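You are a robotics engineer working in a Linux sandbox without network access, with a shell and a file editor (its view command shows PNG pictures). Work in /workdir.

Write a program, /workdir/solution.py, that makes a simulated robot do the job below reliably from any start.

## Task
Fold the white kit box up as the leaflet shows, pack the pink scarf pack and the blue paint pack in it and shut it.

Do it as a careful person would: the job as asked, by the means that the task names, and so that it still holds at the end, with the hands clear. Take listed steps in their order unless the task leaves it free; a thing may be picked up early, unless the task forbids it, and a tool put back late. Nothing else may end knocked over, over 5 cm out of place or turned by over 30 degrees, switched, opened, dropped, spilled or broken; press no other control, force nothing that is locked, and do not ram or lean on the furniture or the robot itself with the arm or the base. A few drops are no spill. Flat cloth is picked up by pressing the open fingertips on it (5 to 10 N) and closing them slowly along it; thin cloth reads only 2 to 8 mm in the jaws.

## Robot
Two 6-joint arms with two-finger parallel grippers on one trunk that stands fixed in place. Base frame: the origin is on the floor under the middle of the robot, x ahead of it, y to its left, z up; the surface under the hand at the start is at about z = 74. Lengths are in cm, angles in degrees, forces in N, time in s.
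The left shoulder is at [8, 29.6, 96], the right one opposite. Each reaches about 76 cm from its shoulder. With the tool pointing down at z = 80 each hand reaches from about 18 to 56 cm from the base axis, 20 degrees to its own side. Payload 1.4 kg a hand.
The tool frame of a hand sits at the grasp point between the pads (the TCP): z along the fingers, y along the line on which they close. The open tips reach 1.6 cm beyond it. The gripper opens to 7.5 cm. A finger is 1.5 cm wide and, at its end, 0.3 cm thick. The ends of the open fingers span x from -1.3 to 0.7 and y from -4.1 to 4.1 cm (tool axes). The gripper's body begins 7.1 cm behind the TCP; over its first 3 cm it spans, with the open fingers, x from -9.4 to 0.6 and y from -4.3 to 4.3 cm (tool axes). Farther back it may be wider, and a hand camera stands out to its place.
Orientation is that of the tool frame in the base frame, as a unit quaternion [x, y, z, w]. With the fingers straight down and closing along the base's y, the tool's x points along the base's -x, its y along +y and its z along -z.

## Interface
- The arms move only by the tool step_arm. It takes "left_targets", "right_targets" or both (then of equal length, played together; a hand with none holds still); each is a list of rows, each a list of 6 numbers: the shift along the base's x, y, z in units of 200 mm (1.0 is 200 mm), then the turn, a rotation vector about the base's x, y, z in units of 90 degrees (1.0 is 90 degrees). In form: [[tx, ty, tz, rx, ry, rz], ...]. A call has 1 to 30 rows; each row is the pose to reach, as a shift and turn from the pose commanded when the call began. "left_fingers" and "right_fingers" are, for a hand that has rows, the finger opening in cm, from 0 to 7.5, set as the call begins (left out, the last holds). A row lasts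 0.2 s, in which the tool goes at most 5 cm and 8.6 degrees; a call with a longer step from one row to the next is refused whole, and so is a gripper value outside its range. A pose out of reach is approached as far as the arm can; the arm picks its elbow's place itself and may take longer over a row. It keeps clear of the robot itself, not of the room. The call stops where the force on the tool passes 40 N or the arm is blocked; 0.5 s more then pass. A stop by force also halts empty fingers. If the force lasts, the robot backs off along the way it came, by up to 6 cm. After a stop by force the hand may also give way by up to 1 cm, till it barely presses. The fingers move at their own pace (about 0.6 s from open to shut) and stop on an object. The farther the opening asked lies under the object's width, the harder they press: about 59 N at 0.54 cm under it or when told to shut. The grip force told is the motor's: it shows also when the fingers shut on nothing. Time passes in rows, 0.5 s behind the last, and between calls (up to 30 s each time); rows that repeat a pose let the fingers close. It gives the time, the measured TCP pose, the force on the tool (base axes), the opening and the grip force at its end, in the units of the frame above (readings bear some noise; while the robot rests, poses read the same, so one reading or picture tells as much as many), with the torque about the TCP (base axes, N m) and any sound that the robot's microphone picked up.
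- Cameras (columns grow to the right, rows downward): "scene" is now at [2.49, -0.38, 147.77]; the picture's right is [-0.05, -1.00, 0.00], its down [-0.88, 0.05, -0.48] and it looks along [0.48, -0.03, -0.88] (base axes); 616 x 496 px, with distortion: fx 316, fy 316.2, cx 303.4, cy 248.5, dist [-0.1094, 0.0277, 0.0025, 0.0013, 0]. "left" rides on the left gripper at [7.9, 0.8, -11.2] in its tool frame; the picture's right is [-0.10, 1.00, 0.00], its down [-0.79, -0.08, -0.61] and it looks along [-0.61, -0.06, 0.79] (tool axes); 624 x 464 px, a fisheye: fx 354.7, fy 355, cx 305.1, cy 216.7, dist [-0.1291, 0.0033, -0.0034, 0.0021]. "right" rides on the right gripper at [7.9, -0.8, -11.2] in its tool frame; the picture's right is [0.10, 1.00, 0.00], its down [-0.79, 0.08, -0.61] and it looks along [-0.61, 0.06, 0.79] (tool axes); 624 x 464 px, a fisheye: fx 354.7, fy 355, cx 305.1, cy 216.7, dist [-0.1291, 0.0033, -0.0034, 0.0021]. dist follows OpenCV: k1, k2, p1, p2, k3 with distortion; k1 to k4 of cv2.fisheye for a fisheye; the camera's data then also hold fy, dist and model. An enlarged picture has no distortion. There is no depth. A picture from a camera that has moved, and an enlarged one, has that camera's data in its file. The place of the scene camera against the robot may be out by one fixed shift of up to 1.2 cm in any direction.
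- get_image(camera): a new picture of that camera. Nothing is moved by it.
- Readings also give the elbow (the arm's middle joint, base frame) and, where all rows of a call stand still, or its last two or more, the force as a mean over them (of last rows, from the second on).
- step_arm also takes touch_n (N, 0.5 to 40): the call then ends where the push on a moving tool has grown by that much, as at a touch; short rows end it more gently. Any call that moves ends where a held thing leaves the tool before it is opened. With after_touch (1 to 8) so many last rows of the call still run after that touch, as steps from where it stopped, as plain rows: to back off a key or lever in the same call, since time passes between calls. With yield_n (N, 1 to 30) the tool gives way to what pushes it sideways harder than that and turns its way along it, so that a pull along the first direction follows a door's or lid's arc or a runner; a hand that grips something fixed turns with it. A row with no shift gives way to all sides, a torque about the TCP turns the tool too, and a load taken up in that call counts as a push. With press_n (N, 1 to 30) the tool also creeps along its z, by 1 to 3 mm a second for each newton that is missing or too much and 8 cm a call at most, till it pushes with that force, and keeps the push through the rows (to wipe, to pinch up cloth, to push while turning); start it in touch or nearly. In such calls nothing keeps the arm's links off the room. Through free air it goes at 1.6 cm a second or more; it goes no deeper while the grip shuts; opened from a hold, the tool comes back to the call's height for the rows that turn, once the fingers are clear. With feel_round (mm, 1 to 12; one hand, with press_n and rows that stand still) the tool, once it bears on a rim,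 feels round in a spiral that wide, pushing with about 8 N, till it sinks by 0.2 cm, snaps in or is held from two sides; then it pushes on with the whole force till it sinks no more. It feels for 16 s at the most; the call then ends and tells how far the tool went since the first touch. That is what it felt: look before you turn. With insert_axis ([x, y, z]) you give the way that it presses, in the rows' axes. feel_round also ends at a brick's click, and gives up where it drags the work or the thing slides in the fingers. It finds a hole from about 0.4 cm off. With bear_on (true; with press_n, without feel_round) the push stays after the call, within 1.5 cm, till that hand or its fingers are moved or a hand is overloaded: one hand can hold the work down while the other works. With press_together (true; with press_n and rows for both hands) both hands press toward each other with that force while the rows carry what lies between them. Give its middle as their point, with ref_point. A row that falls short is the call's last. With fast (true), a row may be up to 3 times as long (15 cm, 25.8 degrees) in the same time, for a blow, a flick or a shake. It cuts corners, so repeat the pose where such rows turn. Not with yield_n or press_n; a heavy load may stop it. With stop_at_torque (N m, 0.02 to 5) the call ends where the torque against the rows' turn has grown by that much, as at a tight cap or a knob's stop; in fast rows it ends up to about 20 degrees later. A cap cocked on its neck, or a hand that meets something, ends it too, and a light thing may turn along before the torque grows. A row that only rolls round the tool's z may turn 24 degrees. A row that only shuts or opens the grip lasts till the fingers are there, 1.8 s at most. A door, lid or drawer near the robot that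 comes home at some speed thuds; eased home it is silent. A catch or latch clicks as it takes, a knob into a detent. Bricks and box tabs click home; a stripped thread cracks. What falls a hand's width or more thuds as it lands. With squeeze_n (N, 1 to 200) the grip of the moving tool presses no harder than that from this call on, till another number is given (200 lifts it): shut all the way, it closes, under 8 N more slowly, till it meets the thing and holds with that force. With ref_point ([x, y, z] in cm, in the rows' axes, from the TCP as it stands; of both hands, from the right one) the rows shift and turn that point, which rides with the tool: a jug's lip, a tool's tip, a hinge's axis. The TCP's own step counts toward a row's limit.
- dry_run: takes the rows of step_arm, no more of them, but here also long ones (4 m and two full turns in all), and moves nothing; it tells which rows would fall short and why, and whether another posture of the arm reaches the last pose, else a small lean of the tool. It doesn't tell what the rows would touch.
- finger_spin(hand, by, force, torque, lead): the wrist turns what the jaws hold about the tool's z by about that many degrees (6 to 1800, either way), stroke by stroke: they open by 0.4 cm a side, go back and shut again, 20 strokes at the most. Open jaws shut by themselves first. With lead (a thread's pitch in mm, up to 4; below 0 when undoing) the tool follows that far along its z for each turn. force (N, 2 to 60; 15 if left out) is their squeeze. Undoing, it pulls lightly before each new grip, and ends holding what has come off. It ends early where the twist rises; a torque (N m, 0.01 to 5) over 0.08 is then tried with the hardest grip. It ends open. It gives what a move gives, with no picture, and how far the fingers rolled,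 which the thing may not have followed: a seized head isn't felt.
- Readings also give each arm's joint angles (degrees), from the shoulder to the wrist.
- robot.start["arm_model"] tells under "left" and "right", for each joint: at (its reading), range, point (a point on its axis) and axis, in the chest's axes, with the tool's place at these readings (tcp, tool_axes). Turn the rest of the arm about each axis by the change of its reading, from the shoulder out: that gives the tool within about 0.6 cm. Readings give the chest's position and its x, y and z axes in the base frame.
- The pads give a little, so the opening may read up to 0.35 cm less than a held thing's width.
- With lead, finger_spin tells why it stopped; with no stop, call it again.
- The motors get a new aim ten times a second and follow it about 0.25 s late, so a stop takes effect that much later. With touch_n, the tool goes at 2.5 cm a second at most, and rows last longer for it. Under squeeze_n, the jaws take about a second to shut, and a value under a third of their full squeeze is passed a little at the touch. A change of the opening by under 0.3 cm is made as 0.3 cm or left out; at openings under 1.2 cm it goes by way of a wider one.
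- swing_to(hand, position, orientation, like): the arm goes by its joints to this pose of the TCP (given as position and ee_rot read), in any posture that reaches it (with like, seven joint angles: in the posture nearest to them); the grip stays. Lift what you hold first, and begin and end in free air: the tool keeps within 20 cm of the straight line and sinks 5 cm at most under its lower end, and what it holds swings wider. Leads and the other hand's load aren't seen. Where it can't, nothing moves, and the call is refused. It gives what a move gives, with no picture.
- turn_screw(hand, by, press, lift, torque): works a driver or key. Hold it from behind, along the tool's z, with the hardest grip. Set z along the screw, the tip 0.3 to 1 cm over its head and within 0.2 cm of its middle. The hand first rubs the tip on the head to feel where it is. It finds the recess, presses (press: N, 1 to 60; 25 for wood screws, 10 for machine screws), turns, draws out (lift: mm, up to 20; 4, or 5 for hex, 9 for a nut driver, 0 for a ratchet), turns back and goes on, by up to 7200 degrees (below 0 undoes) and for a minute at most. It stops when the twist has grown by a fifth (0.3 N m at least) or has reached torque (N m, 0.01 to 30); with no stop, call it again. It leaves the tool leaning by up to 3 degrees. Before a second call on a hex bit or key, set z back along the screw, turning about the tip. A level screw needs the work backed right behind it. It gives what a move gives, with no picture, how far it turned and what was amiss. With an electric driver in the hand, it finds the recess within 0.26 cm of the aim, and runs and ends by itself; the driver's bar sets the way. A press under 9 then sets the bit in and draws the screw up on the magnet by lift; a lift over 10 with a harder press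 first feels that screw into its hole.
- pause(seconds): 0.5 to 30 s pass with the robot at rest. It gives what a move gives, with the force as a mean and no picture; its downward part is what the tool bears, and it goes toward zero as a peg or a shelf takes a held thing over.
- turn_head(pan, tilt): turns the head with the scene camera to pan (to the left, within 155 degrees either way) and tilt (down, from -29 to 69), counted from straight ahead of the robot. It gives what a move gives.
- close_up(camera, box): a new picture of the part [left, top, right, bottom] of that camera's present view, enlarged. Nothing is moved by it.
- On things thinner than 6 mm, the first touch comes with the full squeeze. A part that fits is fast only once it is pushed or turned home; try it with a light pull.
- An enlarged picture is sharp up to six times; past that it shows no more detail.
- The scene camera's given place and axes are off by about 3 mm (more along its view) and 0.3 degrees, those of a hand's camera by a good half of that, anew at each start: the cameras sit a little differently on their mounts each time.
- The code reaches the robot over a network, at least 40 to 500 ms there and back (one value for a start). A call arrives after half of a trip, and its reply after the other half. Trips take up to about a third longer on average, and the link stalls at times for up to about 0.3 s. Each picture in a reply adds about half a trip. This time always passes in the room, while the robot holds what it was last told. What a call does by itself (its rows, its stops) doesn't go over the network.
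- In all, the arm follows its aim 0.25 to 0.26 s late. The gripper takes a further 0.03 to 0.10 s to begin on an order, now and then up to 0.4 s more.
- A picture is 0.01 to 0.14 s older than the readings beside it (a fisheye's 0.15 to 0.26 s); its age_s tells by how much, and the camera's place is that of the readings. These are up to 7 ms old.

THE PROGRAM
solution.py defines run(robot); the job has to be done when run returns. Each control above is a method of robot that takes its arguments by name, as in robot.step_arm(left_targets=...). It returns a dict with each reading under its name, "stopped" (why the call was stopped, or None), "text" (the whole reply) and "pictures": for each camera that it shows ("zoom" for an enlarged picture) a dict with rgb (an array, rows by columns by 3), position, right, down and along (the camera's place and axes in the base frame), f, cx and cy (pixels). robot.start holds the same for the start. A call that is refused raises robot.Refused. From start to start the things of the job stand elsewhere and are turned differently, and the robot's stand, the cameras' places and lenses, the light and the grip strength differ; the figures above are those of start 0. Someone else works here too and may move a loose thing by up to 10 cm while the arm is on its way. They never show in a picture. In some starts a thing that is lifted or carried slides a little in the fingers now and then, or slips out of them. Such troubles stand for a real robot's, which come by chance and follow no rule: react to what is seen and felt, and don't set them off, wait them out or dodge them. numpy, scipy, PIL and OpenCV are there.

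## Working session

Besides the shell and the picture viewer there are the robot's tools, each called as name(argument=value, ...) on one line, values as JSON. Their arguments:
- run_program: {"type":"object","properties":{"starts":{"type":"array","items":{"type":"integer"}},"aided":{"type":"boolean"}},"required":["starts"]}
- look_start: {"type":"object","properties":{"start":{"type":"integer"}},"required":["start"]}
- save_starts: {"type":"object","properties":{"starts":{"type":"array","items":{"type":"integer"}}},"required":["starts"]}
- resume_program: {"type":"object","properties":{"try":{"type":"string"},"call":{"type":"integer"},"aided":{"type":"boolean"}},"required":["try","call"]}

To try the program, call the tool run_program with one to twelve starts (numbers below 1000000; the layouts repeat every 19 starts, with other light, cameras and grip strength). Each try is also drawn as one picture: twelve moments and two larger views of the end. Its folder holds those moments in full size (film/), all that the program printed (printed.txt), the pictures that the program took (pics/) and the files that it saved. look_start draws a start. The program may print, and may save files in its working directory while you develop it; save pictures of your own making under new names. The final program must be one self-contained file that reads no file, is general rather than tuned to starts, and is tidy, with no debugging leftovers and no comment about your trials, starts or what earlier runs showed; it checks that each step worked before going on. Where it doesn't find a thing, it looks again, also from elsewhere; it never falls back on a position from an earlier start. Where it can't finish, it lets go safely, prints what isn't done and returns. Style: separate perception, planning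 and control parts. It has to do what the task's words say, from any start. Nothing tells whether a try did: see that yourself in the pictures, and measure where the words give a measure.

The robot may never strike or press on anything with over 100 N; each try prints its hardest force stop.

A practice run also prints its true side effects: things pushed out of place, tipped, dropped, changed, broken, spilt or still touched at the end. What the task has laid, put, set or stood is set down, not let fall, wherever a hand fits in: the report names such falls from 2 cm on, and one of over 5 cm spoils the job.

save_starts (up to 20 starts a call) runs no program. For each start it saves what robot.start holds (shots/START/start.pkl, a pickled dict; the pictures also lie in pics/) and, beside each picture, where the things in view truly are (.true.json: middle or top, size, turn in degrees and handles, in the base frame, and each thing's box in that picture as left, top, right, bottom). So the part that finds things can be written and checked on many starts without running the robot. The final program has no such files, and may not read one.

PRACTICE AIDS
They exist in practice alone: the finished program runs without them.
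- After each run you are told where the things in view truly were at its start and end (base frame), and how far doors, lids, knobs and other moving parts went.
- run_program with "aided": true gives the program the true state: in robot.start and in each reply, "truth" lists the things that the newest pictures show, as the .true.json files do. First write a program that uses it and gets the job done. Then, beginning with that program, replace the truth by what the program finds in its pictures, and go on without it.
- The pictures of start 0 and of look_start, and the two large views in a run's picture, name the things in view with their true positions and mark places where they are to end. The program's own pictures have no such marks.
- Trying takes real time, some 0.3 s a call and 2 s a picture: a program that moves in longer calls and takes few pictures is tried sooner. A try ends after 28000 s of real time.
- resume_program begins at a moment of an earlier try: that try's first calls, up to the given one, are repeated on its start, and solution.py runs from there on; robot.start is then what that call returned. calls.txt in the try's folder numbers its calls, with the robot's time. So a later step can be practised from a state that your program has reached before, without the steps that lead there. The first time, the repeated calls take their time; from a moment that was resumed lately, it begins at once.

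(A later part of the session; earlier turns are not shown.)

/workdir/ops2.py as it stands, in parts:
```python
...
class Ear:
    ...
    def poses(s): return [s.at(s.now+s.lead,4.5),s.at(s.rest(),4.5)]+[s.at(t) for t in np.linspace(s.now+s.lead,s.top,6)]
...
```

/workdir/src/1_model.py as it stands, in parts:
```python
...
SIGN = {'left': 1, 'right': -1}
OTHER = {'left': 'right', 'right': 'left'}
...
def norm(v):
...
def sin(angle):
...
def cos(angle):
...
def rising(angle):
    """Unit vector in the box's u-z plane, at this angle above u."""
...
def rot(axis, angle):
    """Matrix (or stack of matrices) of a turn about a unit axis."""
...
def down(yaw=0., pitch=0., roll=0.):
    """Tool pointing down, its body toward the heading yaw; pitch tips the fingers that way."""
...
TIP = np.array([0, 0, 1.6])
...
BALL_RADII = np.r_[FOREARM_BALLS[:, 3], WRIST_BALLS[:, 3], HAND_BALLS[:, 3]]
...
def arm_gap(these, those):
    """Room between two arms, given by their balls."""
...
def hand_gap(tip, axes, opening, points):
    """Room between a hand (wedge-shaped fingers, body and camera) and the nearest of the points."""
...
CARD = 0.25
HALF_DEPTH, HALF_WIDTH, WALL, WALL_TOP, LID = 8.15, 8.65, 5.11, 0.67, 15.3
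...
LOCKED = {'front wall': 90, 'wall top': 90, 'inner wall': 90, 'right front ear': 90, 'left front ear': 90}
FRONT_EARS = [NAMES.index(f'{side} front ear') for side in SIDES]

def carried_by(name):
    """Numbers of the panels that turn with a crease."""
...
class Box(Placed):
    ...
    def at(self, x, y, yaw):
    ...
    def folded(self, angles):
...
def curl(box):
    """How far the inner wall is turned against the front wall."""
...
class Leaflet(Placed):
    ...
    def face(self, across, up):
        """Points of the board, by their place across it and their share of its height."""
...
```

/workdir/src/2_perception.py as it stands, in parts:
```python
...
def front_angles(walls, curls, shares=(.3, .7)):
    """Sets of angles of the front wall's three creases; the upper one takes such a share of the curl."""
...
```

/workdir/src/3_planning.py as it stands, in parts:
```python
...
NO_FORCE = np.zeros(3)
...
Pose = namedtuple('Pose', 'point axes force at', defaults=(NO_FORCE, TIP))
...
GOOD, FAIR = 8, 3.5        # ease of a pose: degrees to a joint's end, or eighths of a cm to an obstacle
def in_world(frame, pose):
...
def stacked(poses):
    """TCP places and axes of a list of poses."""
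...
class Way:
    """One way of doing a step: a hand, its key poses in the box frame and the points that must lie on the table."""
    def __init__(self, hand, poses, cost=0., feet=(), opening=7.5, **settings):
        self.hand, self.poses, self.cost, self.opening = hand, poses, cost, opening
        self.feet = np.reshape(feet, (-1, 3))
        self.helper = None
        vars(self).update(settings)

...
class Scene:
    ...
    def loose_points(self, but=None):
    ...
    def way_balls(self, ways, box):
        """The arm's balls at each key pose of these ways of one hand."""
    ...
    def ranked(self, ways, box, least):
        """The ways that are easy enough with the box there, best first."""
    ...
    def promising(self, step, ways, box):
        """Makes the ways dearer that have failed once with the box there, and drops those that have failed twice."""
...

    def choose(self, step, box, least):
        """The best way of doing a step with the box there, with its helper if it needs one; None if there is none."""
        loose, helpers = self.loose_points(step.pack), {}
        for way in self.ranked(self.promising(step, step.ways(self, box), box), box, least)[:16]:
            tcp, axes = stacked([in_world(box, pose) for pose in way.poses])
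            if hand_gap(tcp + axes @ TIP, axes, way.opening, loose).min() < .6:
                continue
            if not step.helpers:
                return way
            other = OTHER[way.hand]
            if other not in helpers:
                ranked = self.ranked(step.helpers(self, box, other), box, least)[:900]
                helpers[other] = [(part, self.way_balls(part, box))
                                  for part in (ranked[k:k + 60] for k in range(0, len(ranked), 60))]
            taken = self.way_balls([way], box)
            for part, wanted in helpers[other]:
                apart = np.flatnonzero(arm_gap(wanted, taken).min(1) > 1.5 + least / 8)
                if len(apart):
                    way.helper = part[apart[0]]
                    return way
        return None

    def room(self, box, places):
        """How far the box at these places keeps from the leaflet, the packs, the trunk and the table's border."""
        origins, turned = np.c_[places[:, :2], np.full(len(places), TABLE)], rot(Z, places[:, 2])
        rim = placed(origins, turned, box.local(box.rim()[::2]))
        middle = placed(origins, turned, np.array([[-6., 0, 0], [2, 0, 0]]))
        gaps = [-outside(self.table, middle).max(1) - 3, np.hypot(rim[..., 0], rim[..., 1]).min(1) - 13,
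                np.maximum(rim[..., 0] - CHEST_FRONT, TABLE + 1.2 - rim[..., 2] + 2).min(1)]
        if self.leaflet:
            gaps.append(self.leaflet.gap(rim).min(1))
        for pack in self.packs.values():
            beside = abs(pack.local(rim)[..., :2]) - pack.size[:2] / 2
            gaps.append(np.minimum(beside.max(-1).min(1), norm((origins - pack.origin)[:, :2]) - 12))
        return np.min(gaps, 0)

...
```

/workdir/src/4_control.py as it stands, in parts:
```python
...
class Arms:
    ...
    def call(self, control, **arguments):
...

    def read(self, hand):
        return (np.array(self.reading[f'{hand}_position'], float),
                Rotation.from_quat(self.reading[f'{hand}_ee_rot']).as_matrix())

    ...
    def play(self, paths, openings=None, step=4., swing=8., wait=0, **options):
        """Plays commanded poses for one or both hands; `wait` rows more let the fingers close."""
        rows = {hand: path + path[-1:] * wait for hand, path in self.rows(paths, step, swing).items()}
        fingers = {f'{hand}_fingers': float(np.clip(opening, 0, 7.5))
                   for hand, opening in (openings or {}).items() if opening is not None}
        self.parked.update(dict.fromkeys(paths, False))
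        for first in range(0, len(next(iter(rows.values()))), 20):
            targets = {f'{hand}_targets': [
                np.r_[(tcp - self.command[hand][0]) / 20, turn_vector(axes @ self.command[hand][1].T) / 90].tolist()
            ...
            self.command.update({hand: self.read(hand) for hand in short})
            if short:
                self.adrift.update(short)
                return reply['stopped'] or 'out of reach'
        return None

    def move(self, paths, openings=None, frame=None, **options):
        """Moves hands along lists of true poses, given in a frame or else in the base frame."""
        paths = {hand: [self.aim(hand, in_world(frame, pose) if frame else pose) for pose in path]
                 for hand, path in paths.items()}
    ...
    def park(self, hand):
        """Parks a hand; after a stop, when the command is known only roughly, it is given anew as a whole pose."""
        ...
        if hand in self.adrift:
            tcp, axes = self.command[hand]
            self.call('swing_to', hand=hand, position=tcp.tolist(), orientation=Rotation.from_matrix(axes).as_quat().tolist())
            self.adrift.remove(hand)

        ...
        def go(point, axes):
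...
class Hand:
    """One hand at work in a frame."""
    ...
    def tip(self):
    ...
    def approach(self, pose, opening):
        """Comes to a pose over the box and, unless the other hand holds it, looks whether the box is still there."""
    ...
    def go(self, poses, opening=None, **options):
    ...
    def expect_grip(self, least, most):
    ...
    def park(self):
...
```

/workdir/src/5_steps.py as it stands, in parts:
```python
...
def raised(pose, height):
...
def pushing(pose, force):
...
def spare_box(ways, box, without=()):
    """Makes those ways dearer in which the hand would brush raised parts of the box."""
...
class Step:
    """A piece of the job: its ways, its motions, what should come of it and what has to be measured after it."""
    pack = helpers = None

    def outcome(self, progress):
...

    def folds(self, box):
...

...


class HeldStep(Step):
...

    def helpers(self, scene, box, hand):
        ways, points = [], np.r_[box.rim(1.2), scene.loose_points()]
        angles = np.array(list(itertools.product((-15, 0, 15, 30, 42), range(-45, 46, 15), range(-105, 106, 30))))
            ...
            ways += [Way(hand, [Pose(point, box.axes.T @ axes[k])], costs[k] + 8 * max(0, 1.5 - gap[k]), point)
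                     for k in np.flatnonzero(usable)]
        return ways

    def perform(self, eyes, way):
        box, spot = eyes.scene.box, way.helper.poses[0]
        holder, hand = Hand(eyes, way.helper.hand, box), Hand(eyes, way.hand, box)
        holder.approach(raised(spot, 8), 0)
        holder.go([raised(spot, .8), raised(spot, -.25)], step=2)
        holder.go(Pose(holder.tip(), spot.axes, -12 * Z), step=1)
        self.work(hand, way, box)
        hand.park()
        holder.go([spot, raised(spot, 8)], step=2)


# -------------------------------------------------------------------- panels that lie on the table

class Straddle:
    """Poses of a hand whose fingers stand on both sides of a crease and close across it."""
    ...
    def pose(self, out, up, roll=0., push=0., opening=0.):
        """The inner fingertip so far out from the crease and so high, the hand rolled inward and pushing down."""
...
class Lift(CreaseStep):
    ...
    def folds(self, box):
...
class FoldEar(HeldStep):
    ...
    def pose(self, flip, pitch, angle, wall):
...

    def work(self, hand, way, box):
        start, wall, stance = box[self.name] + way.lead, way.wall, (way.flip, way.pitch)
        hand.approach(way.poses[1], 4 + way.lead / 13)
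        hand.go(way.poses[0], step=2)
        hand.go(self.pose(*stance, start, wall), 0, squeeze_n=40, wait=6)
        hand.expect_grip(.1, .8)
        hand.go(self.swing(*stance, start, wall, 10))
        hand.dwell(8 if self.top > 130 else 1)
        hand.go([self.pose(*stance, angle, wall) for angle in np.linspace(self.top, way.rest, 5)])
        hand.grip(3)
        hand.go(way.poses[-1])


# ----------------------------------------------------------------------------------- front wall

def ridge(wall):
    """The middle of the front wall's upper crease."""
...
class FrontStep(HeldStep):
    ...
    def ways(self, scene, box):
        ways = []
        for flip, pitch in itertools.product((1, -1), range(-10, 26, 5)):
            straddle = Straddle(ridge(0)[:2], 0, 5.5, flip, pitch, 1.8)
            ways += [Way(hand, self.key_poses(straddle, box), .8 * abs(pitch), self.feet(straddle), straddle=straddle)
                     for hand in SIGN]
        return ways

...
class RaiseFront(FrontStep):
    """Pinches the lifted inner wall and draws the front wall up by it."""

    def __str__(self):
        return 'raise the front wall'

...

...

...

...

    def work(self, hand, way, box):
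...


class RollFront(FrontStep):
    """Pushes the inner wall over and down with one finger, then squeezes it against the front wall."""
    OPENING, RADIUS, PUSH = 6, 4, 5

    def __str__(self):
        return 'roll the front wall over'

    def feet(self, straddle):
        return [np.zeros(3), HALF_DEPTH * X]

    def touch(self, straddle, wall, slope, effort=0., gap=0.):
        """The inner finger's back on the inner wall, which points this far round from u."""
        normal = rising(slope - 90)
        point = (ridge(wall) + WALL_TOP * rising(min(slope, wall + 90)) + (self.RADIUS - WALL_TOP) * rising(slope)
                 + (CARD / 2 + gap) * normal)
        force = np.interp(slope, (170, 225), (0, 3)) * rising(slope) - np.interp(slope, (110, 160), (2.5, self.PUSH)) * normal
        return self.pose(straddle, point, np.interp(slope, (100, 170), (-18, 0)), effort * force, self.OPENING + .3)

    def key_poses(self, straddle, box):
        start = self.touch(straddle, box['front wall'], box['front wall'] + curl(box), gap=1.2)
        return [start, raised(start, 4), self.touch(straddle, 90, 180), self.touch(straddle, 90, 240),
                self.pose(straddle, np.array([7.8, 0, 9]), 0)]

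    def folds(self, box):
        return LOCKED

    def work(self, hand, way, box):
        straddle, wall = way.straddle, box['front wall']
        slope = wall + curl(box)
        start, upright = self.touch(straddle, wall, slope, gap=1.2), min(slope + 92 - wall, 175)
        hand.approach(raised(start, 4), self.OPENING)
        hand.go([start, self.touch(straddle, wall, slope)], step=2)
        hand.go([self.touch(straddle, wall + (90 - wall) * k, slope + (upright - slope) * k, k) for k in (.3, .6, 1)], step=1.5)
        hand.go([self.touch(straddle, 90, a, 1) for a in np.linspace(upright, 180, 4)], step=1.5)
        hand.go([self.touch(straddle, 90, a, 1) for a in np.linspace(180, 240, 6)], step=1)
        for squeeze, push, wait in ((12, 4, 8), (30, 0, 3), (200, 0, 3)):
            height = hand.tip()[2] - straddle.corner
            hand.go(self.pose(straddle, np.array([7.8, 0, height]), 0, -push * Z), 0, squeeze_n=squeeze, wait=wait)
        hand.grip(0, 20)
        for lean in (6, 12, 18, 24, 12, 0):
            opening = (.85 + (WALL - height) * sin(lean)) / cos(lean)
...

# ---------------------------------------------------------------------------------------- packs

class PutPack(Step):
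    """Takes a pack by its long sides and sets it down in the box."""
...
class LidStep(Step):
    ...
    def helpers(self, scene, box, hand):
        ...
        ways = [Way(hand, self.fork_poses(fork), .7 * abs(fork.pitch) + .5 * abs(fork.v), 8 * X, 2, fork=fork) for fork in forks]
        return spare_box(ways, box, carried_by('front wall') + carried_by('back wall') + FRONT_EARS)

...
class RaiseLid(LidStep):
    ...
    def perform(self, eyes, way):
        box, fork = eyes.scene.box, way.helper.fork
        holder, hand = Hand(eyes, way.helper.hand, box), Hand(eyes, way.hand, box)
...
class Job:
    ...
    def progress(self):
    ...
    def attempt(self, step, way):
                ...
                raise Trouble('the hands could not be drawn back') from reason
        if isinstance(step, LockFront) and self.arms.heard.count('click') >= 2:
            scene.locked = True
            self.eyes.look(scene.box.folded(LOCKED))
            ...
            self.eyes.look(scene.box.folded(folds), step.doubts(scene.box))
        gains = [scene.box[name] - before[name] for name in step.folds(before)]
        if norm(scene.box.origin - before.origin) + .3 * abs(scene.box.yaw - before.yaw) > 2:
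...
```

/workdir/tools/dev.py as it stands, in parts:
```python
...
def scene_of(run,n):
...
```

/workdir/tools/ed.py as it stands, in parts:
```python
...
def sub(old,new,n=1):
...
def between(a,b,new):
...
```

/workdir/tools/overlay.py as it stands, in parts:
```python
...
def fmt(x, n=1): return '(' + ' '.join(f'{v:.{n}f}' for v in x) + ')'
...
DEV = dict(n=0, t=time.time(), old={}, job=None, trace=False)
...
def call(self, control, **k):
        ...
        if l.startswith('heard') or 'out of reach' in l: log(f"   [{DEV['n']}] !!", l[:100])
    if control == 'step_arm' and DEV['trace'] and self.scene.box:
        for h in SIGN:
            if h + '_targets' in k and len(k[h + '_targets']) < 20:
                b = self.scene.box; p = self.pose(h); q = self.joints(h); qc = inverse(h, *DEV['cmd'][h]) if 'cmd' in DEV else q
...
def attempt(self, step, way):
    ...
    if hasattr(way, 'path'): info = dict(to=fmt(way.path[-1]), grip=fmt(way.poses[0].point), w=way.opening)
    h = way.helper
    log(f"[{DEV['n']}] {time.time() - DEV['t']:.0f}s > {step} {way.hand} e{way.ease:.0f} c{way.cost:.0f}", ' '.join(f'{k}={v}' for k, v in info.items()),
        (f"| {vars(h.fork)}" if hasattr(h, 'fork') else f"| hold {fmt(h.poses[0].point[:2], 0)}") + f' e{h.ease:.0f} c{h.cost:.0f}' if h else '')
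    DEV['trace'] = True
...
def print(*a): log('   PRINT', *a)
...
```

```bash
cd /workdir; cat > /tmp/e.py <<'EOF'
exec(open('/workdir/tools/ed.py').read())
sub("        self.helper = None\n","        self.helpers = []\n")
between('''    def choose(self, step, box, least):''','''    def room(''','''    def choose(self, step, box, least):
        """The best way of doing a step with the box there, with the other hand's parts in it; None if there is none."""
        loose, roles = self.loose_points(step.pack), {}

        def helper(way, batches, keys):
            taken = self.way_balls([way], box)[:, keys]
            for batch, wanted in batches:
                apart = np.flatnonzero(arm_gap(wanted, taken).min(1) > 1.5 + least / 8)
                if len(apart):
                    return batch[apart[0]]
            return None

        def batched(ways):
            ways = self.ranked(ways, box, least)[:900]
            return [(ways[k:k + 60], self.way_balls(ways[k:k + 60], box)) for k in range(0, len(ways), 60)]

        for way in self.ranked(self.promising(step, step.ways(self, box), box), box, least)[:20]:
            tcp, axes = stacked([in_world(box, pose) for pose in way.poses])
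            if hand_gap(tcp + axes @ TIP, axes, way.opening, loose).min() < .6:
                continue
            other = OTHER[way.hand]
            if other not in roles:
                roles[other] = [(batched(ways), keys) for ways, keys in step.roles(self, box, other)]
            way.helpers = [helper(way, *role) for role in roles[other]]
            if all(way.helpers):
                return way
        return None

''')
sub('''    pack = helpers = None
''','''    pack = None

    def roles(self, scene, box, hand):
        """For each part that the other hand plays: its ways, and the key poses of the step that go with it."""
        return []
''')
sub('''    def helpers(self, scene, box, hand):
        ways, points''','''    def roles(self, scene, box, hand):
        ways, points''')
between('''                     for k in np.flatnonzero(usable)]
        return ways
''','''

# ------------------------------------------------------------------''','''                     for k in np.flatnonzero(usable)]
        return [(ways, slice(None))]

    def hold(self, holder, spot):
        holder.approach(raised(spot, 8), 0)
        holder.go([raised(spot, .8), raised(spot, -.25)], step=2)
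        holder.go(Pose(holder.tip(), spot.axes, -12 * Z), step=1)

    def perform(self, eyes, way):
        box, spot = eyes.scene.box, way.helpers[0].poses[0]
        holder, hand = Hand(eyes, OTHER[way.hand], box), Hand(eyes, way.hand, box)
        self.hold(holder, spot)
        self.work(hand, way, box)
        hand.park()
        holder.go([spot, raised(spot, 8)], step=2)
''')
sub('''    def helpers(self, scene, box, hand):
        forks''','''    def roles(self, scene, box, hand):
        forks''')
sub('''        return spare_box(ways, box, carried_by('front wall') + carried_by('back wall') + FRONT_EARS)''',
'''        return [(spare_box(ways, box, carried_by('front wall') + carried_by('back wall') + FRONT_EARS), slice(None))]''')
sub('way.helper.fork','way.helpers[0].fork',2)
sub('Hand(eyes, way.helper.hand, box)','Hand(eyes, OTHER[way.hand], box)',2)
sub("    h = way.helper\n","    h = (way.helpers or [None])[0]\n")
sub("""c{h.cost:.0f}' if h else '')""","""c{h.cost:.0f}' + ''.join(f' press {fmt(g.poses[0].point[:2])} z{fmt(g.poses[0].axes[:, 2])} x{fmt(g.poses[0].axes[:, 0])} e{g.ease:.0f} c{g.cost:.0f}' for g in way.helpers[1:]) if h else '')""")
sub('''        for flip, pitch in itertools.product((1, -1), range(-10, 26, 5)):
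            straddle = Straddle(ridge(0)[:2], 0, 5.5, flip, pitch, 1.8)
            ways += [Way(hand, self.key_poses(straddle, box), .8 * abs(pitch), self.feet(straddle), straddle=straddle)
                     for hand in SIGN]
''','''        for flip, pitch, shift in itertools.product((1, -1), range(-10, 26, 5), self.SHIFTS):
            straddle = Straddle(ridge(0)[:2], 0, 5.5, flip, pitch, shift)
            ways += [Way(hand, self.key_poses(straddle, box), .8 * abs(pitch) + abs(shift - 1.8), self.feet(straddle),
                         straddle=straddle) for hand in SIGN]
''')
sub('''    """Pinches the lifted inner wall and draws the front wall up by it."""
''','''    """Pinches the lifted inner wall and draws the front wall up by it."""
    SHIFTS = (1.8,)
''')
between('''class RollFront(FrontStep):''','''

# ---------------------------------------------------------------------------------------- packs''','''class RollFront(FrontStep):
    """Rolls the inner wall over the ears and clamps it there, while the other hand presses its tabs home."""
    SHIFTS = (1.8, -1.8, 4.5)
    RADIUS, PUSH = 4, 5

    def __str__(self):
        return 'roll the front wall over'

    def feet(self, straddle):
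        return [np.zeros(3), HALF_DEPTH * X]

    def touch(self, straddle, wall, slope, effort=0., gap=0., opening=6.):
        """The inner fingertip on the inner wall, which points this far round from u."""
        normal = rising(slope - 90)
        point = (ridge(wall) + WALL_TOP * rising(min(slope, wall + 90)) + (self.RADIUS - WALL_TOP) * rising(slope)
                 + (CARD / 2 + gap) * normal)
        force = np.interp(slope, (170, 225), (0, 2)) * rising(slope) - np.interp(slope, (110, 160), (2.5, self.PUSH)) * normal
        return self.pose(straddle, point, np.interp(slope, (100, 170), (-18, 0)), effort * force, opening + .3)

    def behind(self, straddle, wall, opening, gap=0., force=NO_FORCE):
        """The outer fingertip on the front wall's outer face, the inner one higher."""
        return self.pose(straddle, ridge(wall) + [CARD / 2 + gap, 0, -1.1], -20, force, -opening)

    def clamp(self, straddle, height, force=NO_FORCE):
        return self.pose(straddle, np.array([7.8, 0, height]), 0, force)

    def start(self, straddle, box):
        wall = box['front wall']
        return self.touch(straddle, wall, wall + curl(box), gap=1.2) if curl(box) < 75 else self.behind(straddle, wall, 7.4, .6)

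    def key_poses(self, straddle, box):
        start = self.start(straddle, box)
        return [start, raised(start, 4), self.touch(straddle, 90, 180), self.clamp(straddle, 9), self.clamp(straddle, 2.2)]

    def roles(self, scene, box, hand):
        return super().roles(scene, box, hand) + [(LockFront().presses(hand), slice(4, 5))]

    def outcome(self, progress):
        return LockFront().outcome(progress)

    def stand_up(self, hand, straddle, box):
        """Brings the front wall upright: by the inner wall while that stands up, else by its outer face."""
        wall, start = box['front wall'], self.start(straddle, box)
        slope = wall + curl(box)
        if curl(box) < 75:
            upright = slope + 92 - wall
            hand.approach(raised(start, 4), 6)
            hand.go([start, self.touch(straddle, wall, slope)], step=2)
            hand.go([self.touch(straddle, wall + (90 - wall) * k, slope + (upright - slope) * k, k) for k in (.3, .6, 1)]
                    + [self.touch(straddle, 90, angle, 1) for angle in np.linspace(upright, 195, 5)[1:]], step=1.5)
        else:
            hand.approach(raised(start, 4), 7.4)
            hand.go(start, step=2)
            hand.go([self.behind(straddle, angle, 7.4, 0, -2 * X) for angle in np.linspace(wall, 90, 4)[1:]], step=1.5)
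            hand.go(self.behind(straddle, 90, 4.4, 0, -2 * X), 4.4, wait=2)

    def perform(self, eyes, way):
        box, straddle, (holding, pressing) = eyes.scene.box, way.straddle, way.helpers
        other, hand, spot = Hand(eyes, OTHER[way.hand], box), Hand(eyes, way.hand, box), holding.poses[0]
        self.hold(other, spot)
        self.stand_up(hand, straddle, box)
        for slope in (203, 215, 227, 240):
            opening = 8.6 - self.touch(straddle, 90, slope).point[0]
            hand.go(self.touch(straddle, 90, slope, .8, opening=opening), opening, step=1, squeeze_n=12)
        for squeeze, push, wait in ((12, 3, 4), (30, 0, 3), (200, 0, 3)):
            height = hand.tip()[2] - straddle.corner
            hand.go(self.clamp(straddle, height, -push * Z), 0, squeeze_n=squeeze, wait=wait)
        hand.expect_grip(.5, 1.2)
        hand.go(self.clamp(straddle, height, -3 * Z), .9, wait=2)
        eyes.scene.box = box.folded(LOCKED)
        other.go([spot, raised(spot, 8)], step=2)
        LockFront().press(other, pressing)
        other.park()
        hand.go(self.clamp(straddle, height), 3, wait=2)
        hand.go(self.clamp(straddle, 9))


class LockFront(Step):
    """Presses the top of the rolled front wall till its tabs click into the base."""

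    def __str__(self):
        return "press the front wall's tabs home"

    def presses(self, hand):
        ways = []
        for v, sideways, inward, yaw in itertools.product((0, -4, 4, -6.5, 6.5), (0, 15, 28, 40), (0, 15, 30), range(0, 360, 30)):
            top = Pose(np.array([7.55, v, 5.65]), rot(X, -np.sign(v) * sideways) @ rot(-Y, inward) @ down(yaw))
            ways.append(Way(hand, [top, raised(top, 3)], .2 * abs(v) + .2 * sideways + .3 * inward + 9 * abs(sin(yaw)), top.point, 0))
        return ways

    def ways(self, scene, box):
        return [way for hand in SIGN for way in self.presses(hand) if way.cost < 7]

    def outcome(self, progress):
        return progress._replace(box=progress.box.folded(LOCKED), locked=True)

    def doubts(self, box):
        return [front_angles(range(30, 96, 5), range(40, 186, 7))]

    def press(self, hand, way):
        top, above = way.poses
        hand.approach(above, 0)
        hand.go(top, step=1, wait=1)
        for push in (6, 13, 20, 27, 33):
            hand.go(pushing(raised(top, -.3), -push * Z), step=1, wait=1)
            if hand.arms.clicks() >= TABS:
                break
        hand.go([top, above], step=1.5)

    def perform(self, eyes, way):
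        self.press(Hand(eyes, way.hand, eyes.scene.box), way)
''')
sub('''    def read(self, hand):''','''    def clicks(self):
        return self.heard.count('click')

    def read(self, hand):''')
sub('''FRONT_EARS = [''','''TABS = 2
FRONT_EARS = [''')
sub('''        if isinstance(step, LockFront) and self.arms.heard.count('click') >= 2:
''','''        if not scene.locked and self.arms.clicks() >= TABS:
''')
sub('''        gains = [scene.box[name] - before[name] for name in step.folds(before)]''','''        gains = [scene.box[name] - before[name] for name in step.folds(before)]''')
EOF
python3 /tmp/e.py; cat > /tmp/a.py <<'EOF'
exec(open('/workdir/tools/dev.py').read())
s=scene_of('072_start16',366)
for place in ((s.box.x,s.box.y,s.box.yaw),(36,4,62),(40,-5,50),(34,-10,30),(44,0,75),(38,0,20),(36,-4,0)):
    t=time.time();b=s.box.at(*place);w=s.choose(RollFront(),b,GOOD)
    print(place,round(time.time()-t,1),w and (w.hand,w.straddle.flip,w.straddle.pitch,w.straddle.origin,w.ease,w.helpers[0].poses[0].point,w.helpers[1].poses[0].point,w.helpers[1].poses[0].axes[:,2],w.helpers[1].poses[0].axes[:,0],w.helpers[1].cost))
EOF
python3 /tmp/a.py
```

```text
(np.float64(39.45591588337165), np.float64(5.690413108777432), np.float64(61.51717412089777)) 0.6 ('left', 1, 15, array([13.26,  4.5 ,  0.  ]), np.float64(30.0), array([-1.  , -2.  ,  0.25]), array([ 7.55, -6.5 ,  5.65]), array([ 0.5 ,  0.22, -0.84]), array([0.  , 0.97, 0.26]), np.float64(22.3))
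(36, 4, 62) 0.5 ('left', 1, 0, array([13.26, -1.8 ,  0.  ]), np.float64(13.923036458739858), array([-1.  ,  5.  ,  0.25]), array([7.55, 6.5 , 5.65]), array([ 0.26, -0.62, -0.74]), array([-0.  , -0.77,  0.64]), np.float64(22.8))
(40, -5, 50) 0.5 ('left', 1, 20, array([13.26,  4.5 ,  0.  ]), np.float64(30.0), array([-1.  , -2.  ,  0.25]), array([ 7.55, -6.5 ,  5.65]), array([ 0.5 ,  0.41, -0.76]), array([-0.87,  0.23, -0.44]), np.float64(15.9))
(34, -10, 30) 0.3 ('left', 1, 20, array([13.26,  4.5 ,  0.  ]), np.float64(23.445916719127894), array([-3.  ,  2.  ,  0.25]), array([ 7.55, -4.  ,  5.65]), array([ 0.5 ,  0.22, -0.84]), array([0.  , 0.97, 0.26]), np.float64(21.8))
(44, 0, 75) 0.5 ('left', 1, 25, array([13.26,  4.5 ,  0.  ]), np.float64(30.0), array([-5.  , -2.  ,  0.25]), array([ 7.55, -6.5 ,  5.65]), array([ 0.5 ,  0.22, -0.84]), array([0.75, 0.37, 0.55]), np.float64(17.8))
(38, 0, 20) 0.0 None
(36, -4, 0) 0.0 None
```

```bash
cd /workdir; python3 tools/build.py dev resume=070_start16:346 steps=12 tail=10
```

```text
(no output)
```

resume_program(try="070_start16", call=346, aided=true)

```text
start 16: the program ran to its end; ended at 793 s after 75 calls; force stops 0; side effects: kit box front is still touched; kit box inner is still touched; kit box right dust is still touched; picture: runs/073_start16/film.png
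truly, at the start (base frame, cm): white kit box middle [40.0, -0.3, 74.1], turned 141.0 degrees; pink scarf pack middle [65.1, -1.8, 75.0], turned 87.0 degrees; white kit box inside top [39.9, -0.4, 74.3], turned 141.0 degrees; blue paint pack middle [65.9, 16.3, 74.9], turned -165.0 degrees; white kit box back wall middle [33.3, -8.7, 74.1], turned to -0.0 degrees (shut 90.0, open 0.0); white kit box right front ear middle [38.0, 15.1, 74.1], turned to -0.0 degrees (shut 90.0, open 0.0); white kit box lid middle [26.9, -16.6, 74.1], turned to 0.0 degrees (shut 90.0, open 0.0); white kit box right back ear middle [24.6, -1.6, 74.1], turned to 0.0 degrees (shut 90.0, open 0.0); white kit box right side middle [31.2, 6.7, 74.1], turned to 0.0 degrees (shut 90.0, open 0.0); white kit box left back ear middle [42.0, -15.7, 74.1], turned to 0.0 degrees (shut 90.0, open 0.0); white kit box right lid wing middle [18.7, -10.5, 74.1], turned to 0.0 degrees (shut 90.0, open 0.0); white kit box left lid wing middle [34.6, -23.3, 74.1], turned to 0.0 degrees (shut 90.0, open 0.0); white kit box front wall middle [46.7, 8.0, 74.1], turned to -0.0 degrees (shut 90.0, open 0.0); white kit box wall top middle [48.5, 10.3, 74.1], turned to -0.0 degrees (shut 90.0, open 0.0); white kit box inner wall middle [50.3, 12.5, 74.1], turned to -0.0 degrees (shut 90.0, open 0.0); white kit box lid flap middle [20.8, -24.2, 74.1], turned to 0.0 degrees (shut 90.0, open 0.0)
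truly, at the end (base frame, cm): white kit box middle [30.6, 33.6, 88.5], turned -178.0 degrees; pink scarf pack middle [65.1, -1.8, 75.0], turned 87.0 degrees; white kit box inside top [30.7, 33.4, 88.5], turned -178.0 degrees; blue paint pack middle [65.9, 16.3, 74.9], turned -165.0 degrees; white kit box right front ear middle [26.9, 39.4, 95.9], turned to 88.9 degrees (shut 90.0, open 0.0); white kit box wall top middle [33.3, 39.1, 96.6], turned to 37.9 degrees (shut 90.0, open 0.0); white kit box inner wall middle [32.7, 37.4, 94.8], turned to 89.7 degrees (shut 90.0, open 0.0); white kit box front wall middle [32.4, 40.2, 94.1], turned to 82.5 degrees (shut 90.0, open 0.0); white kit box right side middle [23.2, 32.3, 93.6], turned to 87.8 degrees (shut 90.0, open 0.0); white kit box left front ear middle [37.9, 39.7, 92.0], turned to 88.9 degrees (shut 90.0, open 0.0); white kit box right back ear middle [24.9, 25.1, 89.4], turned to 87.5 degrees (shut 90.0, open 0.0); white kit box left side middle [39.7, 32.7, 87.8], turned to 87.8 degrees (shut 90.0, open 0.0); white kit box left back ear middle [36.1, 25.5, 85.6], turned to 88.1 degrees (shut 90.0, open 0.0); white kit box back wall middle [29.4, 23.9, 84.2], turned to 1.8 degrees (shut 90.0, open 0.0); kit box leaflet middle [49.0, -30.0, 87.3], turned -132.0 degrees; white kit box lid middle [28.3, 14.4, 80.5], turned to 1.8 degrees (shut 90.0, open 0.0)
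truly, parts that move: white kit box back wall turns from 90 (shut) to 0 (open) degrees: -0 at the start, -0.6 to 1.8 on the way, 1.8 at the end; white kit box right front ear turns from 90 (shut) to 0 (open) degrees: -0 at the start, -0 to 90.2 on the way, 88.9 at the end; white kit box lid turns from 90 (shut) to 0 (open) degrees: 0 at the start, -0.1 to 1.8 on the way, 1.8 at the end; white kit box right back ear turns from 90 (shut) to 0 (open) degrees: 0 at the start, 0 to 87.7 on the way, 87.5 at the end; white kit box right side turns from 90 (shut) to 0 (open) degrees: 0 at the start, 0 to 88 on the way, 87.8 at the end; white kit box left back ear turns from 90 (shut) to 0 (open) degrees: 0 at the start, 0 to 88.4 on the way, 88.1 at the end; white kit box right lid wing turns from 90 (shut) to 0 (open) degrees: 0 at the start, 0 to 0.6 on the way, 0.5 at the end; white kit box left lid wing turns from 90 (shut) to 0 (open) degrees: 0 at the start, 0 to 0.2 on the way, 0.2 at the end
p, fold th
```

```bash
cd /workdir; python3 tools/lg.py 073_start16;python3 tools/lg.py 073_start16 t 366 | tail -32
```

```text
== 073_start16
=> @(40 6 61) WT=8 IW=17/10 RS=87 RFE=88 RBE=88 LS=88 LFE=88 LBE=88
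347 raise front wall L e24 c0 f1 p0 | hold (-3 -2) e30 c9 !STOP[357] the held thing left the tool; t => FW=14 WT=16/10 IW=38/41
370 raise front wall L e24 c0 f1 p0 | hold (-3 -2) e30 c9 => FW=45 WT=26/8 IW=12/28
386 roll front wall over L e30 c15 f1 p15 | hold (-1 -2) e30 c8 press (7.5 -6.5) z(0.5 0.2 -0.8) x(0.0 1.0 0.3) e19 c22 !STOP[405] the held thing left the tool; t => @(28 36 90) ERR(-2.2 2.3 -1.8) FW=35/82 WT=57/38 IW=105/90 BW=-5/2 RS=2/88 LS=24/88 LBE=81/88 !! no way was found to roll the front wall over. Not done: roll the fronTraceback (most recent call last):
  File "/workdir/tools/lg.py", line 8, in <module>
    i=next(k for k,l in enumerate(L) if re.match(rf'\[{sys.argv[3]}\] \d+s >',l))
StopIteration
```

```bash
cd /workdir; python3 tools/lg.py 073_start16 t 347 | tail -20;python3 tools/lg.py 073_start16 t 386 | tail -32
```

```text
 [348] r (-2.8 -2.1 8.6)w0.00 F (3 -1 1) box (0.2 0.2 0.2) -0 IW=10 LBE=88 LFE=88 LS=88 RBE=88 RFE=88 RS=87 WT=8
 [350] r (-2.8 -2.1 0.4)w0.00 F (-3 2 2) box (0.2 0.2 0.2) -0 
 [351] r (-3.1 -2.1 0.1)w0.00 F (1 -0 10) box (0.2 0.2 0.1) -0 
 [352] l (12.3 1.8 7.3)(18.9 1.8 7.2) F (-1 10 0) box (0.2 0.2 0.1) -0 
 [353] l (12.3 1.6 1.6)(18.9 1.6 1.6) F (0 -0 1) box (0.2 0.2 0.1) -0 
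 [354] l (12.3 1.7 0.3)(18.9 1.7 0.3) F (0 0 0) box (0.2 0.2 0.1) -0 
 [355] l (12.2 1.8 -0.0)(18.8 1.8 -0.2) F (-0 4 7) box (0.2 0.2 0.1) -0 
 [356] l (13.6 1.7 0.1)(18.1 1.7 0.0) F (3 -6 6) box (0.2 0.2 0.1) -0 IW=15
 [357] STOP stopped in row 2 (left hand): the held thing left the tool; the comman
 [357] l (14.6 1.6 3.2)w0.21 F (-4 3 11) box (0.6 -0.0 0.2) -0 IW=72 WT=14
 [358] r (-3.2 -2.0 -0.0)w0.00 F (1 0 13) box (0.6 -0.0 0.1) -0 
 [359] l (14.3 1.5 3.2)w0.21 F (1 -1 11) box (0.6 -0.0 0.1) -0 IW=77
 [360] l (12.0 1.6 6.2)w0.21 F (6 -1 -1) box (0.5 -0.1 0.1) -0 FW=31 IW=55 WT=18
 [362] l (12.9 1.6 5.5)w0.21 F (0 2 1) box (0.5 -0.1 0.1) 1 FW=23 IW=59
 [363] l (10.7 1.6 5.0)(14.7 1.7 5.6) F (-1 2 0) box (0.5 -0.1 0.1) 1 FW=20 IW=49 WT=13
 [364] l (10.5 1.9 8.6)(14.5 2.0 9.2) F (0 3 -2) box (0.5 -0.1 0.1) 1 FW=14 IW=41 WT=10
 [365] l (22.7 24.4 19.9)(26.2 26.4 20.0) F (1 -3 -1) box (0.5 -0.1 0.1) 1 
 [367] r (-3.9 -1.7 7.4)w0.00 F (-0 -0 -4) box (0.5 0.0 0.1) 1 
 [368] r (-44.5 -11.1 22.0)w0.00 F (1 -2 2) box (0.5 0.0 0.1) 1 
[370] 32s =: at (39.8 5.9 61.6) err (0.1 -0.2 -0.4) FW=14/14 WT=16/10 IW=38/41
[386] 56s > roll the front wall over left e30 c15 flip=1 pitch=15 at=(13.3 4.5) | hold (-1 -2) e30 c8 press (7.5 -6.5) z(0.5 0.2 -0.8) x(0.0 1.0 0.3) 
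 [387] r (-1.2 -2.0 8.4)w0.00 F (-7 2 1) box (0.1 0.2 0.1) 0 
 [389] r (-0.9 -2.1 0.3)w0.00 F (-7 2 2) box (0.1 0.2 0.1) 0 
 [390] r (-1.2 -2.1 0.0)w0.00 F (2 -1 11) box (0.1 0.2 0.1) 0 
 [391] l (13.8 4.7 11.6)(19.5 4.7 9.7) F (-2 5 1) box (0.1 0.2 0.1) 0 
 [392] l (12.7 4.5 7.7)(18.4 4.5 5.8) F (3 -2 1) box (0.1 0.2 0.1) 0 IW=30
 [393] l (4.5 4.7 4.6)(10.6 4.6 4.7) F (0 3 5) box (0.1 0.2 0.1) 0 FW=90 IW=85 LFE=90 RFE=90 WT=26
 [394] l (4.6 4.6 4.3)(9.6 4.7 4.4) F (-1 -4 3) box (0.1 0.2 0.1) 0 IW=92
 [395] l (5.2 4.6 3.6)(9.1 4.7 3.7) F (0 -1 3) box (0.1 0.2 0.1) 0 IW=105
 [396] l (5.6 4.7 3.1)(9.1 4.7 3.2) F (-2 5 5) box (0.1 0.2 0.1) 0 FW=88 IW=115
 [397] l (6.2 4.6 2.7)(9.1 4.6 2.7) F (-2 1 4) box (0.3 0.1 0.1) -1 FW=90 IW=126
 [398] l (6.3 4.6 2.6)(8.3 4.6 2.6) F (-1 1 1) box (0.3 0.1 0.1) -1 IW=129
 [399] l (6.9 4.6 2.6)(8.3 4.6 2.6) F (-1 1 -2) box (0.3 0.1 0.1) -1 IW=127 WT=40
 [400] l (7.4 4.6 2.6)(8.2 4.6 2.6) F (-0 -1 -0) box (0.3 0.1 0.1) -1 IW=124 WT=55
 [401] l (7.2 4.6 2.6)(8.2 4.6 2.6) F (1 -4 2) box (0.3 0.1 0.1) -1 WT=49
 [402] r (-1.1 -1.9 7.9)w0.00 F (-0 -0 -2) box (0.3 0.1 0.1) -1 IW=122 WT=55
 [403] r (7.5 -6.5 8.8)w0.00 F (6 -3 0) box (0.3 0.1 0.1) -1 
 [404] r (7.6 -6.6 6.0)w0.00 F (1 0 1) box (0.3 0.1 0.1) -1 
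 [405] STOP stopped in row 6 (left hand): the held thing left the tool; the comman
 [405] r (6.9 -6.5 4.5)w0.00 F (1 -1 0) box (0.3 0.1 0.2) 0 WT=57
 [406] l (7.4 4.6 2.5)(8.2 4.6 2.5) F (-0 1 3) box (0.3 0.1 0.2) 0 
 [407] r (6.6 -6.6 4.1)w0.00 F (0 -1 4) box (0.3 0.1 0.2) 0 
 [408] r (6.5 -6.5 3.8)w0.00 F (2 -2 12) box (0.3 0.1 0.2) 0 
 [409] r (6.3 -6.5 3.5)w0.00 F (1 1 18) box (0.3 0.1 0.1) 0 
 [410] r (6.3 -6.5 3.5)w0.00 F (0 1 19) box (0.3 0.1 0.1) 0 
 [411] r (6.3 -6.5 3.5)w0.00 F (3 -0 19) box (0.3 0.1 0.1) 0 
 [412] r (7.1 -6.5 7.7)w0.00 F (7 -3 -1) box (0.3 0.1 0.2) 0 
 [413] r (-44.2 -10.8 22.1)w0.00 F (1 -6 3) box (0.3 0.1 0.2) 0 
 [415] l (6.2 4.6 2.6)(9.2 4.6 2.6) F (-0 -0 1) box (0.6 0.2 0.2) -1 FW=88 IW=106 WT=46
 [416] l (6.1 4.9 8.9)(9.2 4.9 8.8) F (-0 2 -4) box (1.5 0.8 4.3) -1 BW=2 FW=86 IW=97 L=2 WT=41
 [417] l (21.5 24.8 22.3)(24.2 26.3 22.3) F (-2 -1 -2) box (20.1 21.3 14.5) 30 FW=83 IW=91 WT=38
[421] 103s =: at (28.4 35.9 90.2) err (-2.2 2.3 -1.8) FW=35/82 WT=57/38 IW=105/90 BW=-5/2 L=0/2 RS=2/88 LS=24/88 LBE=81/88
```

```bash
cd /workdir; cat > /tmp/a.py <<'EOF'
exec(open('/workdir/tools/dev.py').read())
s=scene_of('072_start16',366)
st=RollFront();st.SHIFTS=(1.8,-1.8,4.5,6.3)
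for place in ((s.box.x,s.box.y,s.box.yaw),(40,-5,50),(34,-10,30),(38,0,90)):
    b=s.box.at(*place);print(place)
    W=s.ranked(st.ways(s,b),b,GOOD)
    P={h:s.ranked([w for w in LockFront().presses(h)],b,GOOD) for h in SIGN}
    for w in W:
        if w.straddle.pitch not in (0,10,20): continue
        p=[x for x in P[OTHER[w.hand]] if abs(x.poses[0].axes[1,0])<.45 and x.poses[0].axes[0,2]<.3]
        if not p: continue
        B=s.way_balls(p,b);A=s.way_balls([w],b)[:,4:5];g=arm_gap(B,A).min(1);k=g.argmax()
        G=norm(B[k,0][:,None]-A[0,0][None])-BALL_RADII[:,None]-BALL_RADII
        print('  ',w.hand,w.straddle.flip,w.straddle.pitch,w.straddle.origin[1],'n',(g>1.5).sum(),(g>2.5).sum(),'best',g[k].round(1),p[k].poses[0].point[1],p[k].poses[0].axes[:,2],p[k].poses[0].axes[:,0],np.unravel_index(G.argmin(),G.shape))
EOF
python3 /tmp/a.py
```

```text
(np.float64(39.45591588337165), np.float64(5.690413108777432), np.float64(61.51717412089777))
   left 1 0 1.8 n 0 0 best -1.3 4.0 [ 0.26 -0.62 -0.74] [-0.84  0.24 -0.49] (np.int64(16), np.int64(11))
   left 1 0 4.5 n 0 0 best -1.3 4.0 [ 0.26 -0.62 -0.74] [-0.84  0.24 -0.49] (np.int64(12), np.int64(10))
   left 1 0 6.3 n 0 0 best -1.7 4.0 [ 0.26 -0.62 -0.74] [-0.84  0.24 -0.49] (np.int64(19), np.int64(20))
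   left 1 10 1.8 n 0 0 best -1.9 4.0 [ 0.26 -0.62 -0.74] [-0.84  0.24 -0.49] (np.int64(15), np.int64(10))
   left 1 10 4.5 n 0 0 best -3.4 4.0 [ 0.26 -0.62 -0.74] [-0.84  0.24 -0.49] (np.int64(1), np.int64(2))
   left 1 10 -1.8 n 0 0 best -1.6 4.0 [ 0.26 -0.62 -0.74] [-0.84  0.24 -0.49] (np.int64(16), np.int64(11))
   left 1 10 6.3 n 0 0 best -4.5 4.0 [ 0.26 -0.62 -0.74] [-0.84  0.24 -0.49] (np.int64(19), np.int64(20))
   left 1 20 1.8 n 0 0 best -4.6 4.0 [ 0.26 -0.62 -0.74] [-0.84  0.24 -0.49] (np.int64(1), np.int64(2))
   left 1 20 4.5 n 0 0 best -5.4 4.0 [ 0.26 -0.62 -0.74] [-0.84  0.24 -0.49] (np.int64(5), np.int64(1))
   left 1 20 -1.8 n 0 0 best -2.9 4.0 [ 0.26 -0.62 -0.74] [-0.84  0.24 -0.49] (np.int64(1), np.int64(2))
   left 1 20 6.3 n 0 0 best -5.0 4.0 [ 0.26 -0.62 -0.74] [-0.84  0.24 -0.49] (np.int64(5), np.int64(1))
(40, -5, 50)
   left 1 10 4.5 n 0 0 best -1.4 -6.5 [ 0.26  0.25 -0.93] [-0.97  0.07 -0.25] (np.int64(12), np.int64(8))
   left 1 10 6.3 n 0 0 best 0.1 -6.5 [ 0.26  0.25 -0.93] [-0.97  0.07 -0.25] (np.int64(15), np.int64(8))
   left 1 10 1.8 n 0 0 best -2.0 -6.5 [ 0.26  0.25 -0.93] [-0.97  0.07 -0.25] (np.int64(12), np.int64(8))
   left 1 20 1.8 n 0 0 best -0.4 -6.5 [ 0.26  0.25 -0.93] [-0.97  0.07 -0.25] (np.int64(17), np.int64(14))
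   left 1 20 4.5 n 1 0 best 1.8 -6.5 [ 0.26  0.25 -0.93] [-0.97  0.07 -0.25] (np.int64(17), np.int64(14))
   left 1 20 6.3 n 1 1 best 3.4 -6.5 [ 0.26  0.25 -0.93] [-0.97  0.07 -0.25] (np.int64(17), np.int64(14))
   left 1 20 -1.8 n 0 0 best -2.2 -6.5 [ 0.26  0.25 -0.93] [-0.97  0.07 -0.25] (np.int64(6), np.int64(8))
(34, -10, 30)
   left 1 20 4.5 n 4 0 best 2.2 -6.5 [ 0.    0.47 -0.88] [-0.87 -0.44 -0.23] (np.int64(13), np.int64(13))
   left 1 20 6.3 n 9 5 best 3.5 -4.0 [ 0.    0.47 -0.88] [-1.  0.  0.] (np.int64(17), np.int64(13))
(38, 0, 90)
   left 1 0 1.8 n 0 0 best -0.4 6.5 [ 0.   -0.47 -0.88] [-0.87  0.44 -0.23] (np.int64(18), np.int64(11))
   left 1 0 4.5 n 0 0 best -0.5 4.0 [ 0.   -0.64 -0.77] [-0.87  0.38 -0.32] (np.int64(19), np.int64(20))
   left 1 0 -1.8 n 0 0 best 0.5 6.5 [ 0.26 -0.62 -0.74] [-0.97 -0.17 -0.2 ] (np.int64(18), np.int64(10))
   left 1 0 6.3 n 0 0 best -0.7 6.5 [ 0.   -0.64 -0.77] [-0.87  0.38 -0.32] (np.int64(18), np.int64(11))
   left 1 10 1.8 n 0 0 best -0.6 6.5 [ 0.   -0.47 -0.88] [-0.87 -0.44  0.23] (np.int64(18), np.int64(11))
   left 1 10 4.5 n 0 0 best -0.6 -4.0 [ 0.26  0.25 -0.93] [0.84 0.42 0.35] (np.int64(18), np.int64(14))
   left 1 10 -1.8 n 0 0 best -0.7 4.0 [ 0.   -0.64 -0.77] [-0.87  0.38 -0.32] (np.int64(18), np.int64(10))
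   left 1 10 6.3 n 0 0 best 0.2 -4.0 [ 0.26  0.25 -0.93] [0.84 0.42 0.35] (np.int64(18), np.int64(14))
   left 1 20 1.8 n 0 0 best -0.7 4.0 [ 0.   -0.64 -0.77] [-0.87 -0.38  0.32] (np.int64(15), np.int64(10))
   left 1 20 -1.8 n 0 0 best -0.6 6.5 [ 0.   -0.47 -0.88] [-1.  0.  0.] (np.int64(18), np.int64(11))
   left 1 20 4.5 n 0 0 best -0.3 -4.0 [ 0.26  0.25 -0.93] [0.84 0.42 0.35] (np.int64(18), np.int64(14))
```

```bash
cd /workdir; cat > /tmp/e.py <<'EOF'
exec(open('/workdir/tools/ed.py').read())
between('''    def perform(self, eyes, way):
        box, straddle, (holding, pressing)''','''

class LockFront''','''    def work(self, hand, way, box):
        straddle = way.straddle
        self.stand_up(hand, straddle, box)
        for slope in (203, 215, 227, 240):
            opening = 8.6 - self.touch(straddle, 90, slope).point[0]
            hand.go(self.touch(straddle, 90, slope, .8, opening=opening), opening, step=1, squeeze_n=12)
        for squeeze, push, wait in ((12, 3, 4), (30, 0, 3), (200, 0, 3)):
            height = hand.tip()[2] - straddle.corner
            hand.go(self.clamp(straddle, height, -push * Z), 0, squeeze_n=squeeze, wait=wait)
        hand.expect_grip(.5, 1.2)
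        for lean, squeeze in ((0, 40), (10, 40), (20, 40), (30, 40), (15, 40), (0, 40), (0, 200), (12, 200), (24, 200), (36, 200), (18, 200), (0, 200)):
            opening = (.85 + (WALL - height) * sin(.6 * lean)) / cos(.6 * lean)
            hand.go(self.pose(straddle, np.array([7.42, 0, height]), lean, -12 * Z, opening), 0, squeeze_n=squeeze, wait=1)
        hand.go(self.clamp(straddle, height), 5, wait=3)
        hand.go(self.clamp(straddle, 9))
''')
between('''    def roles(self, scene, box, hand):
        return super()''','''    def outcome''','')
sub("SHIFTS = (1.8, -1.8, 4.5)","SHIFTS = (1.8,)")
sub('''            if short:
                self.adrift.update(short)
''','''            if short:
                self.adrift.update(short)
                for hand in short:
                    try:
                        self.settle(hand)
                    except self.robot.Refused as e:
                        print('REFUSED', e)
''')
between('''            tcp, axes = self.command[hand]
            self.call('swing_to\'''','''    def withdraw''','''            self.settle(hand)

    def settle(self, hand):
        """Gives a hand's command anew as a whole pose, since after a stop it is known only roughly."""
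        tcp, axes = self.command[hand]
        self.call('swing_to', hand=hand, position=tcp.tolist(), orientation=Rotation.from_matrix(axes).as_quat().tolist(),
                  like=self.reading[f'{hand}_joint angles'])
        self.adrift.remove(hand)

''')
sub("if control == 'step_arm' and DEV['trace'] and self.scene.box:","if control in ('step_arm', 'swing_to') and DEV['trace'] and self.scene.box:")
sub("if h + '_targets' in k and len(k[h + '_targets']) < 20:","if h + '_targets' in k and len(k[h + '_targets']) < 20 or k.get('hand') == h:")
EOF
python3 /tmp/e.py;  python3 tools/build.py dev resume=070_start16:346 steps=3 tail=10
```

```text
(no output)
```

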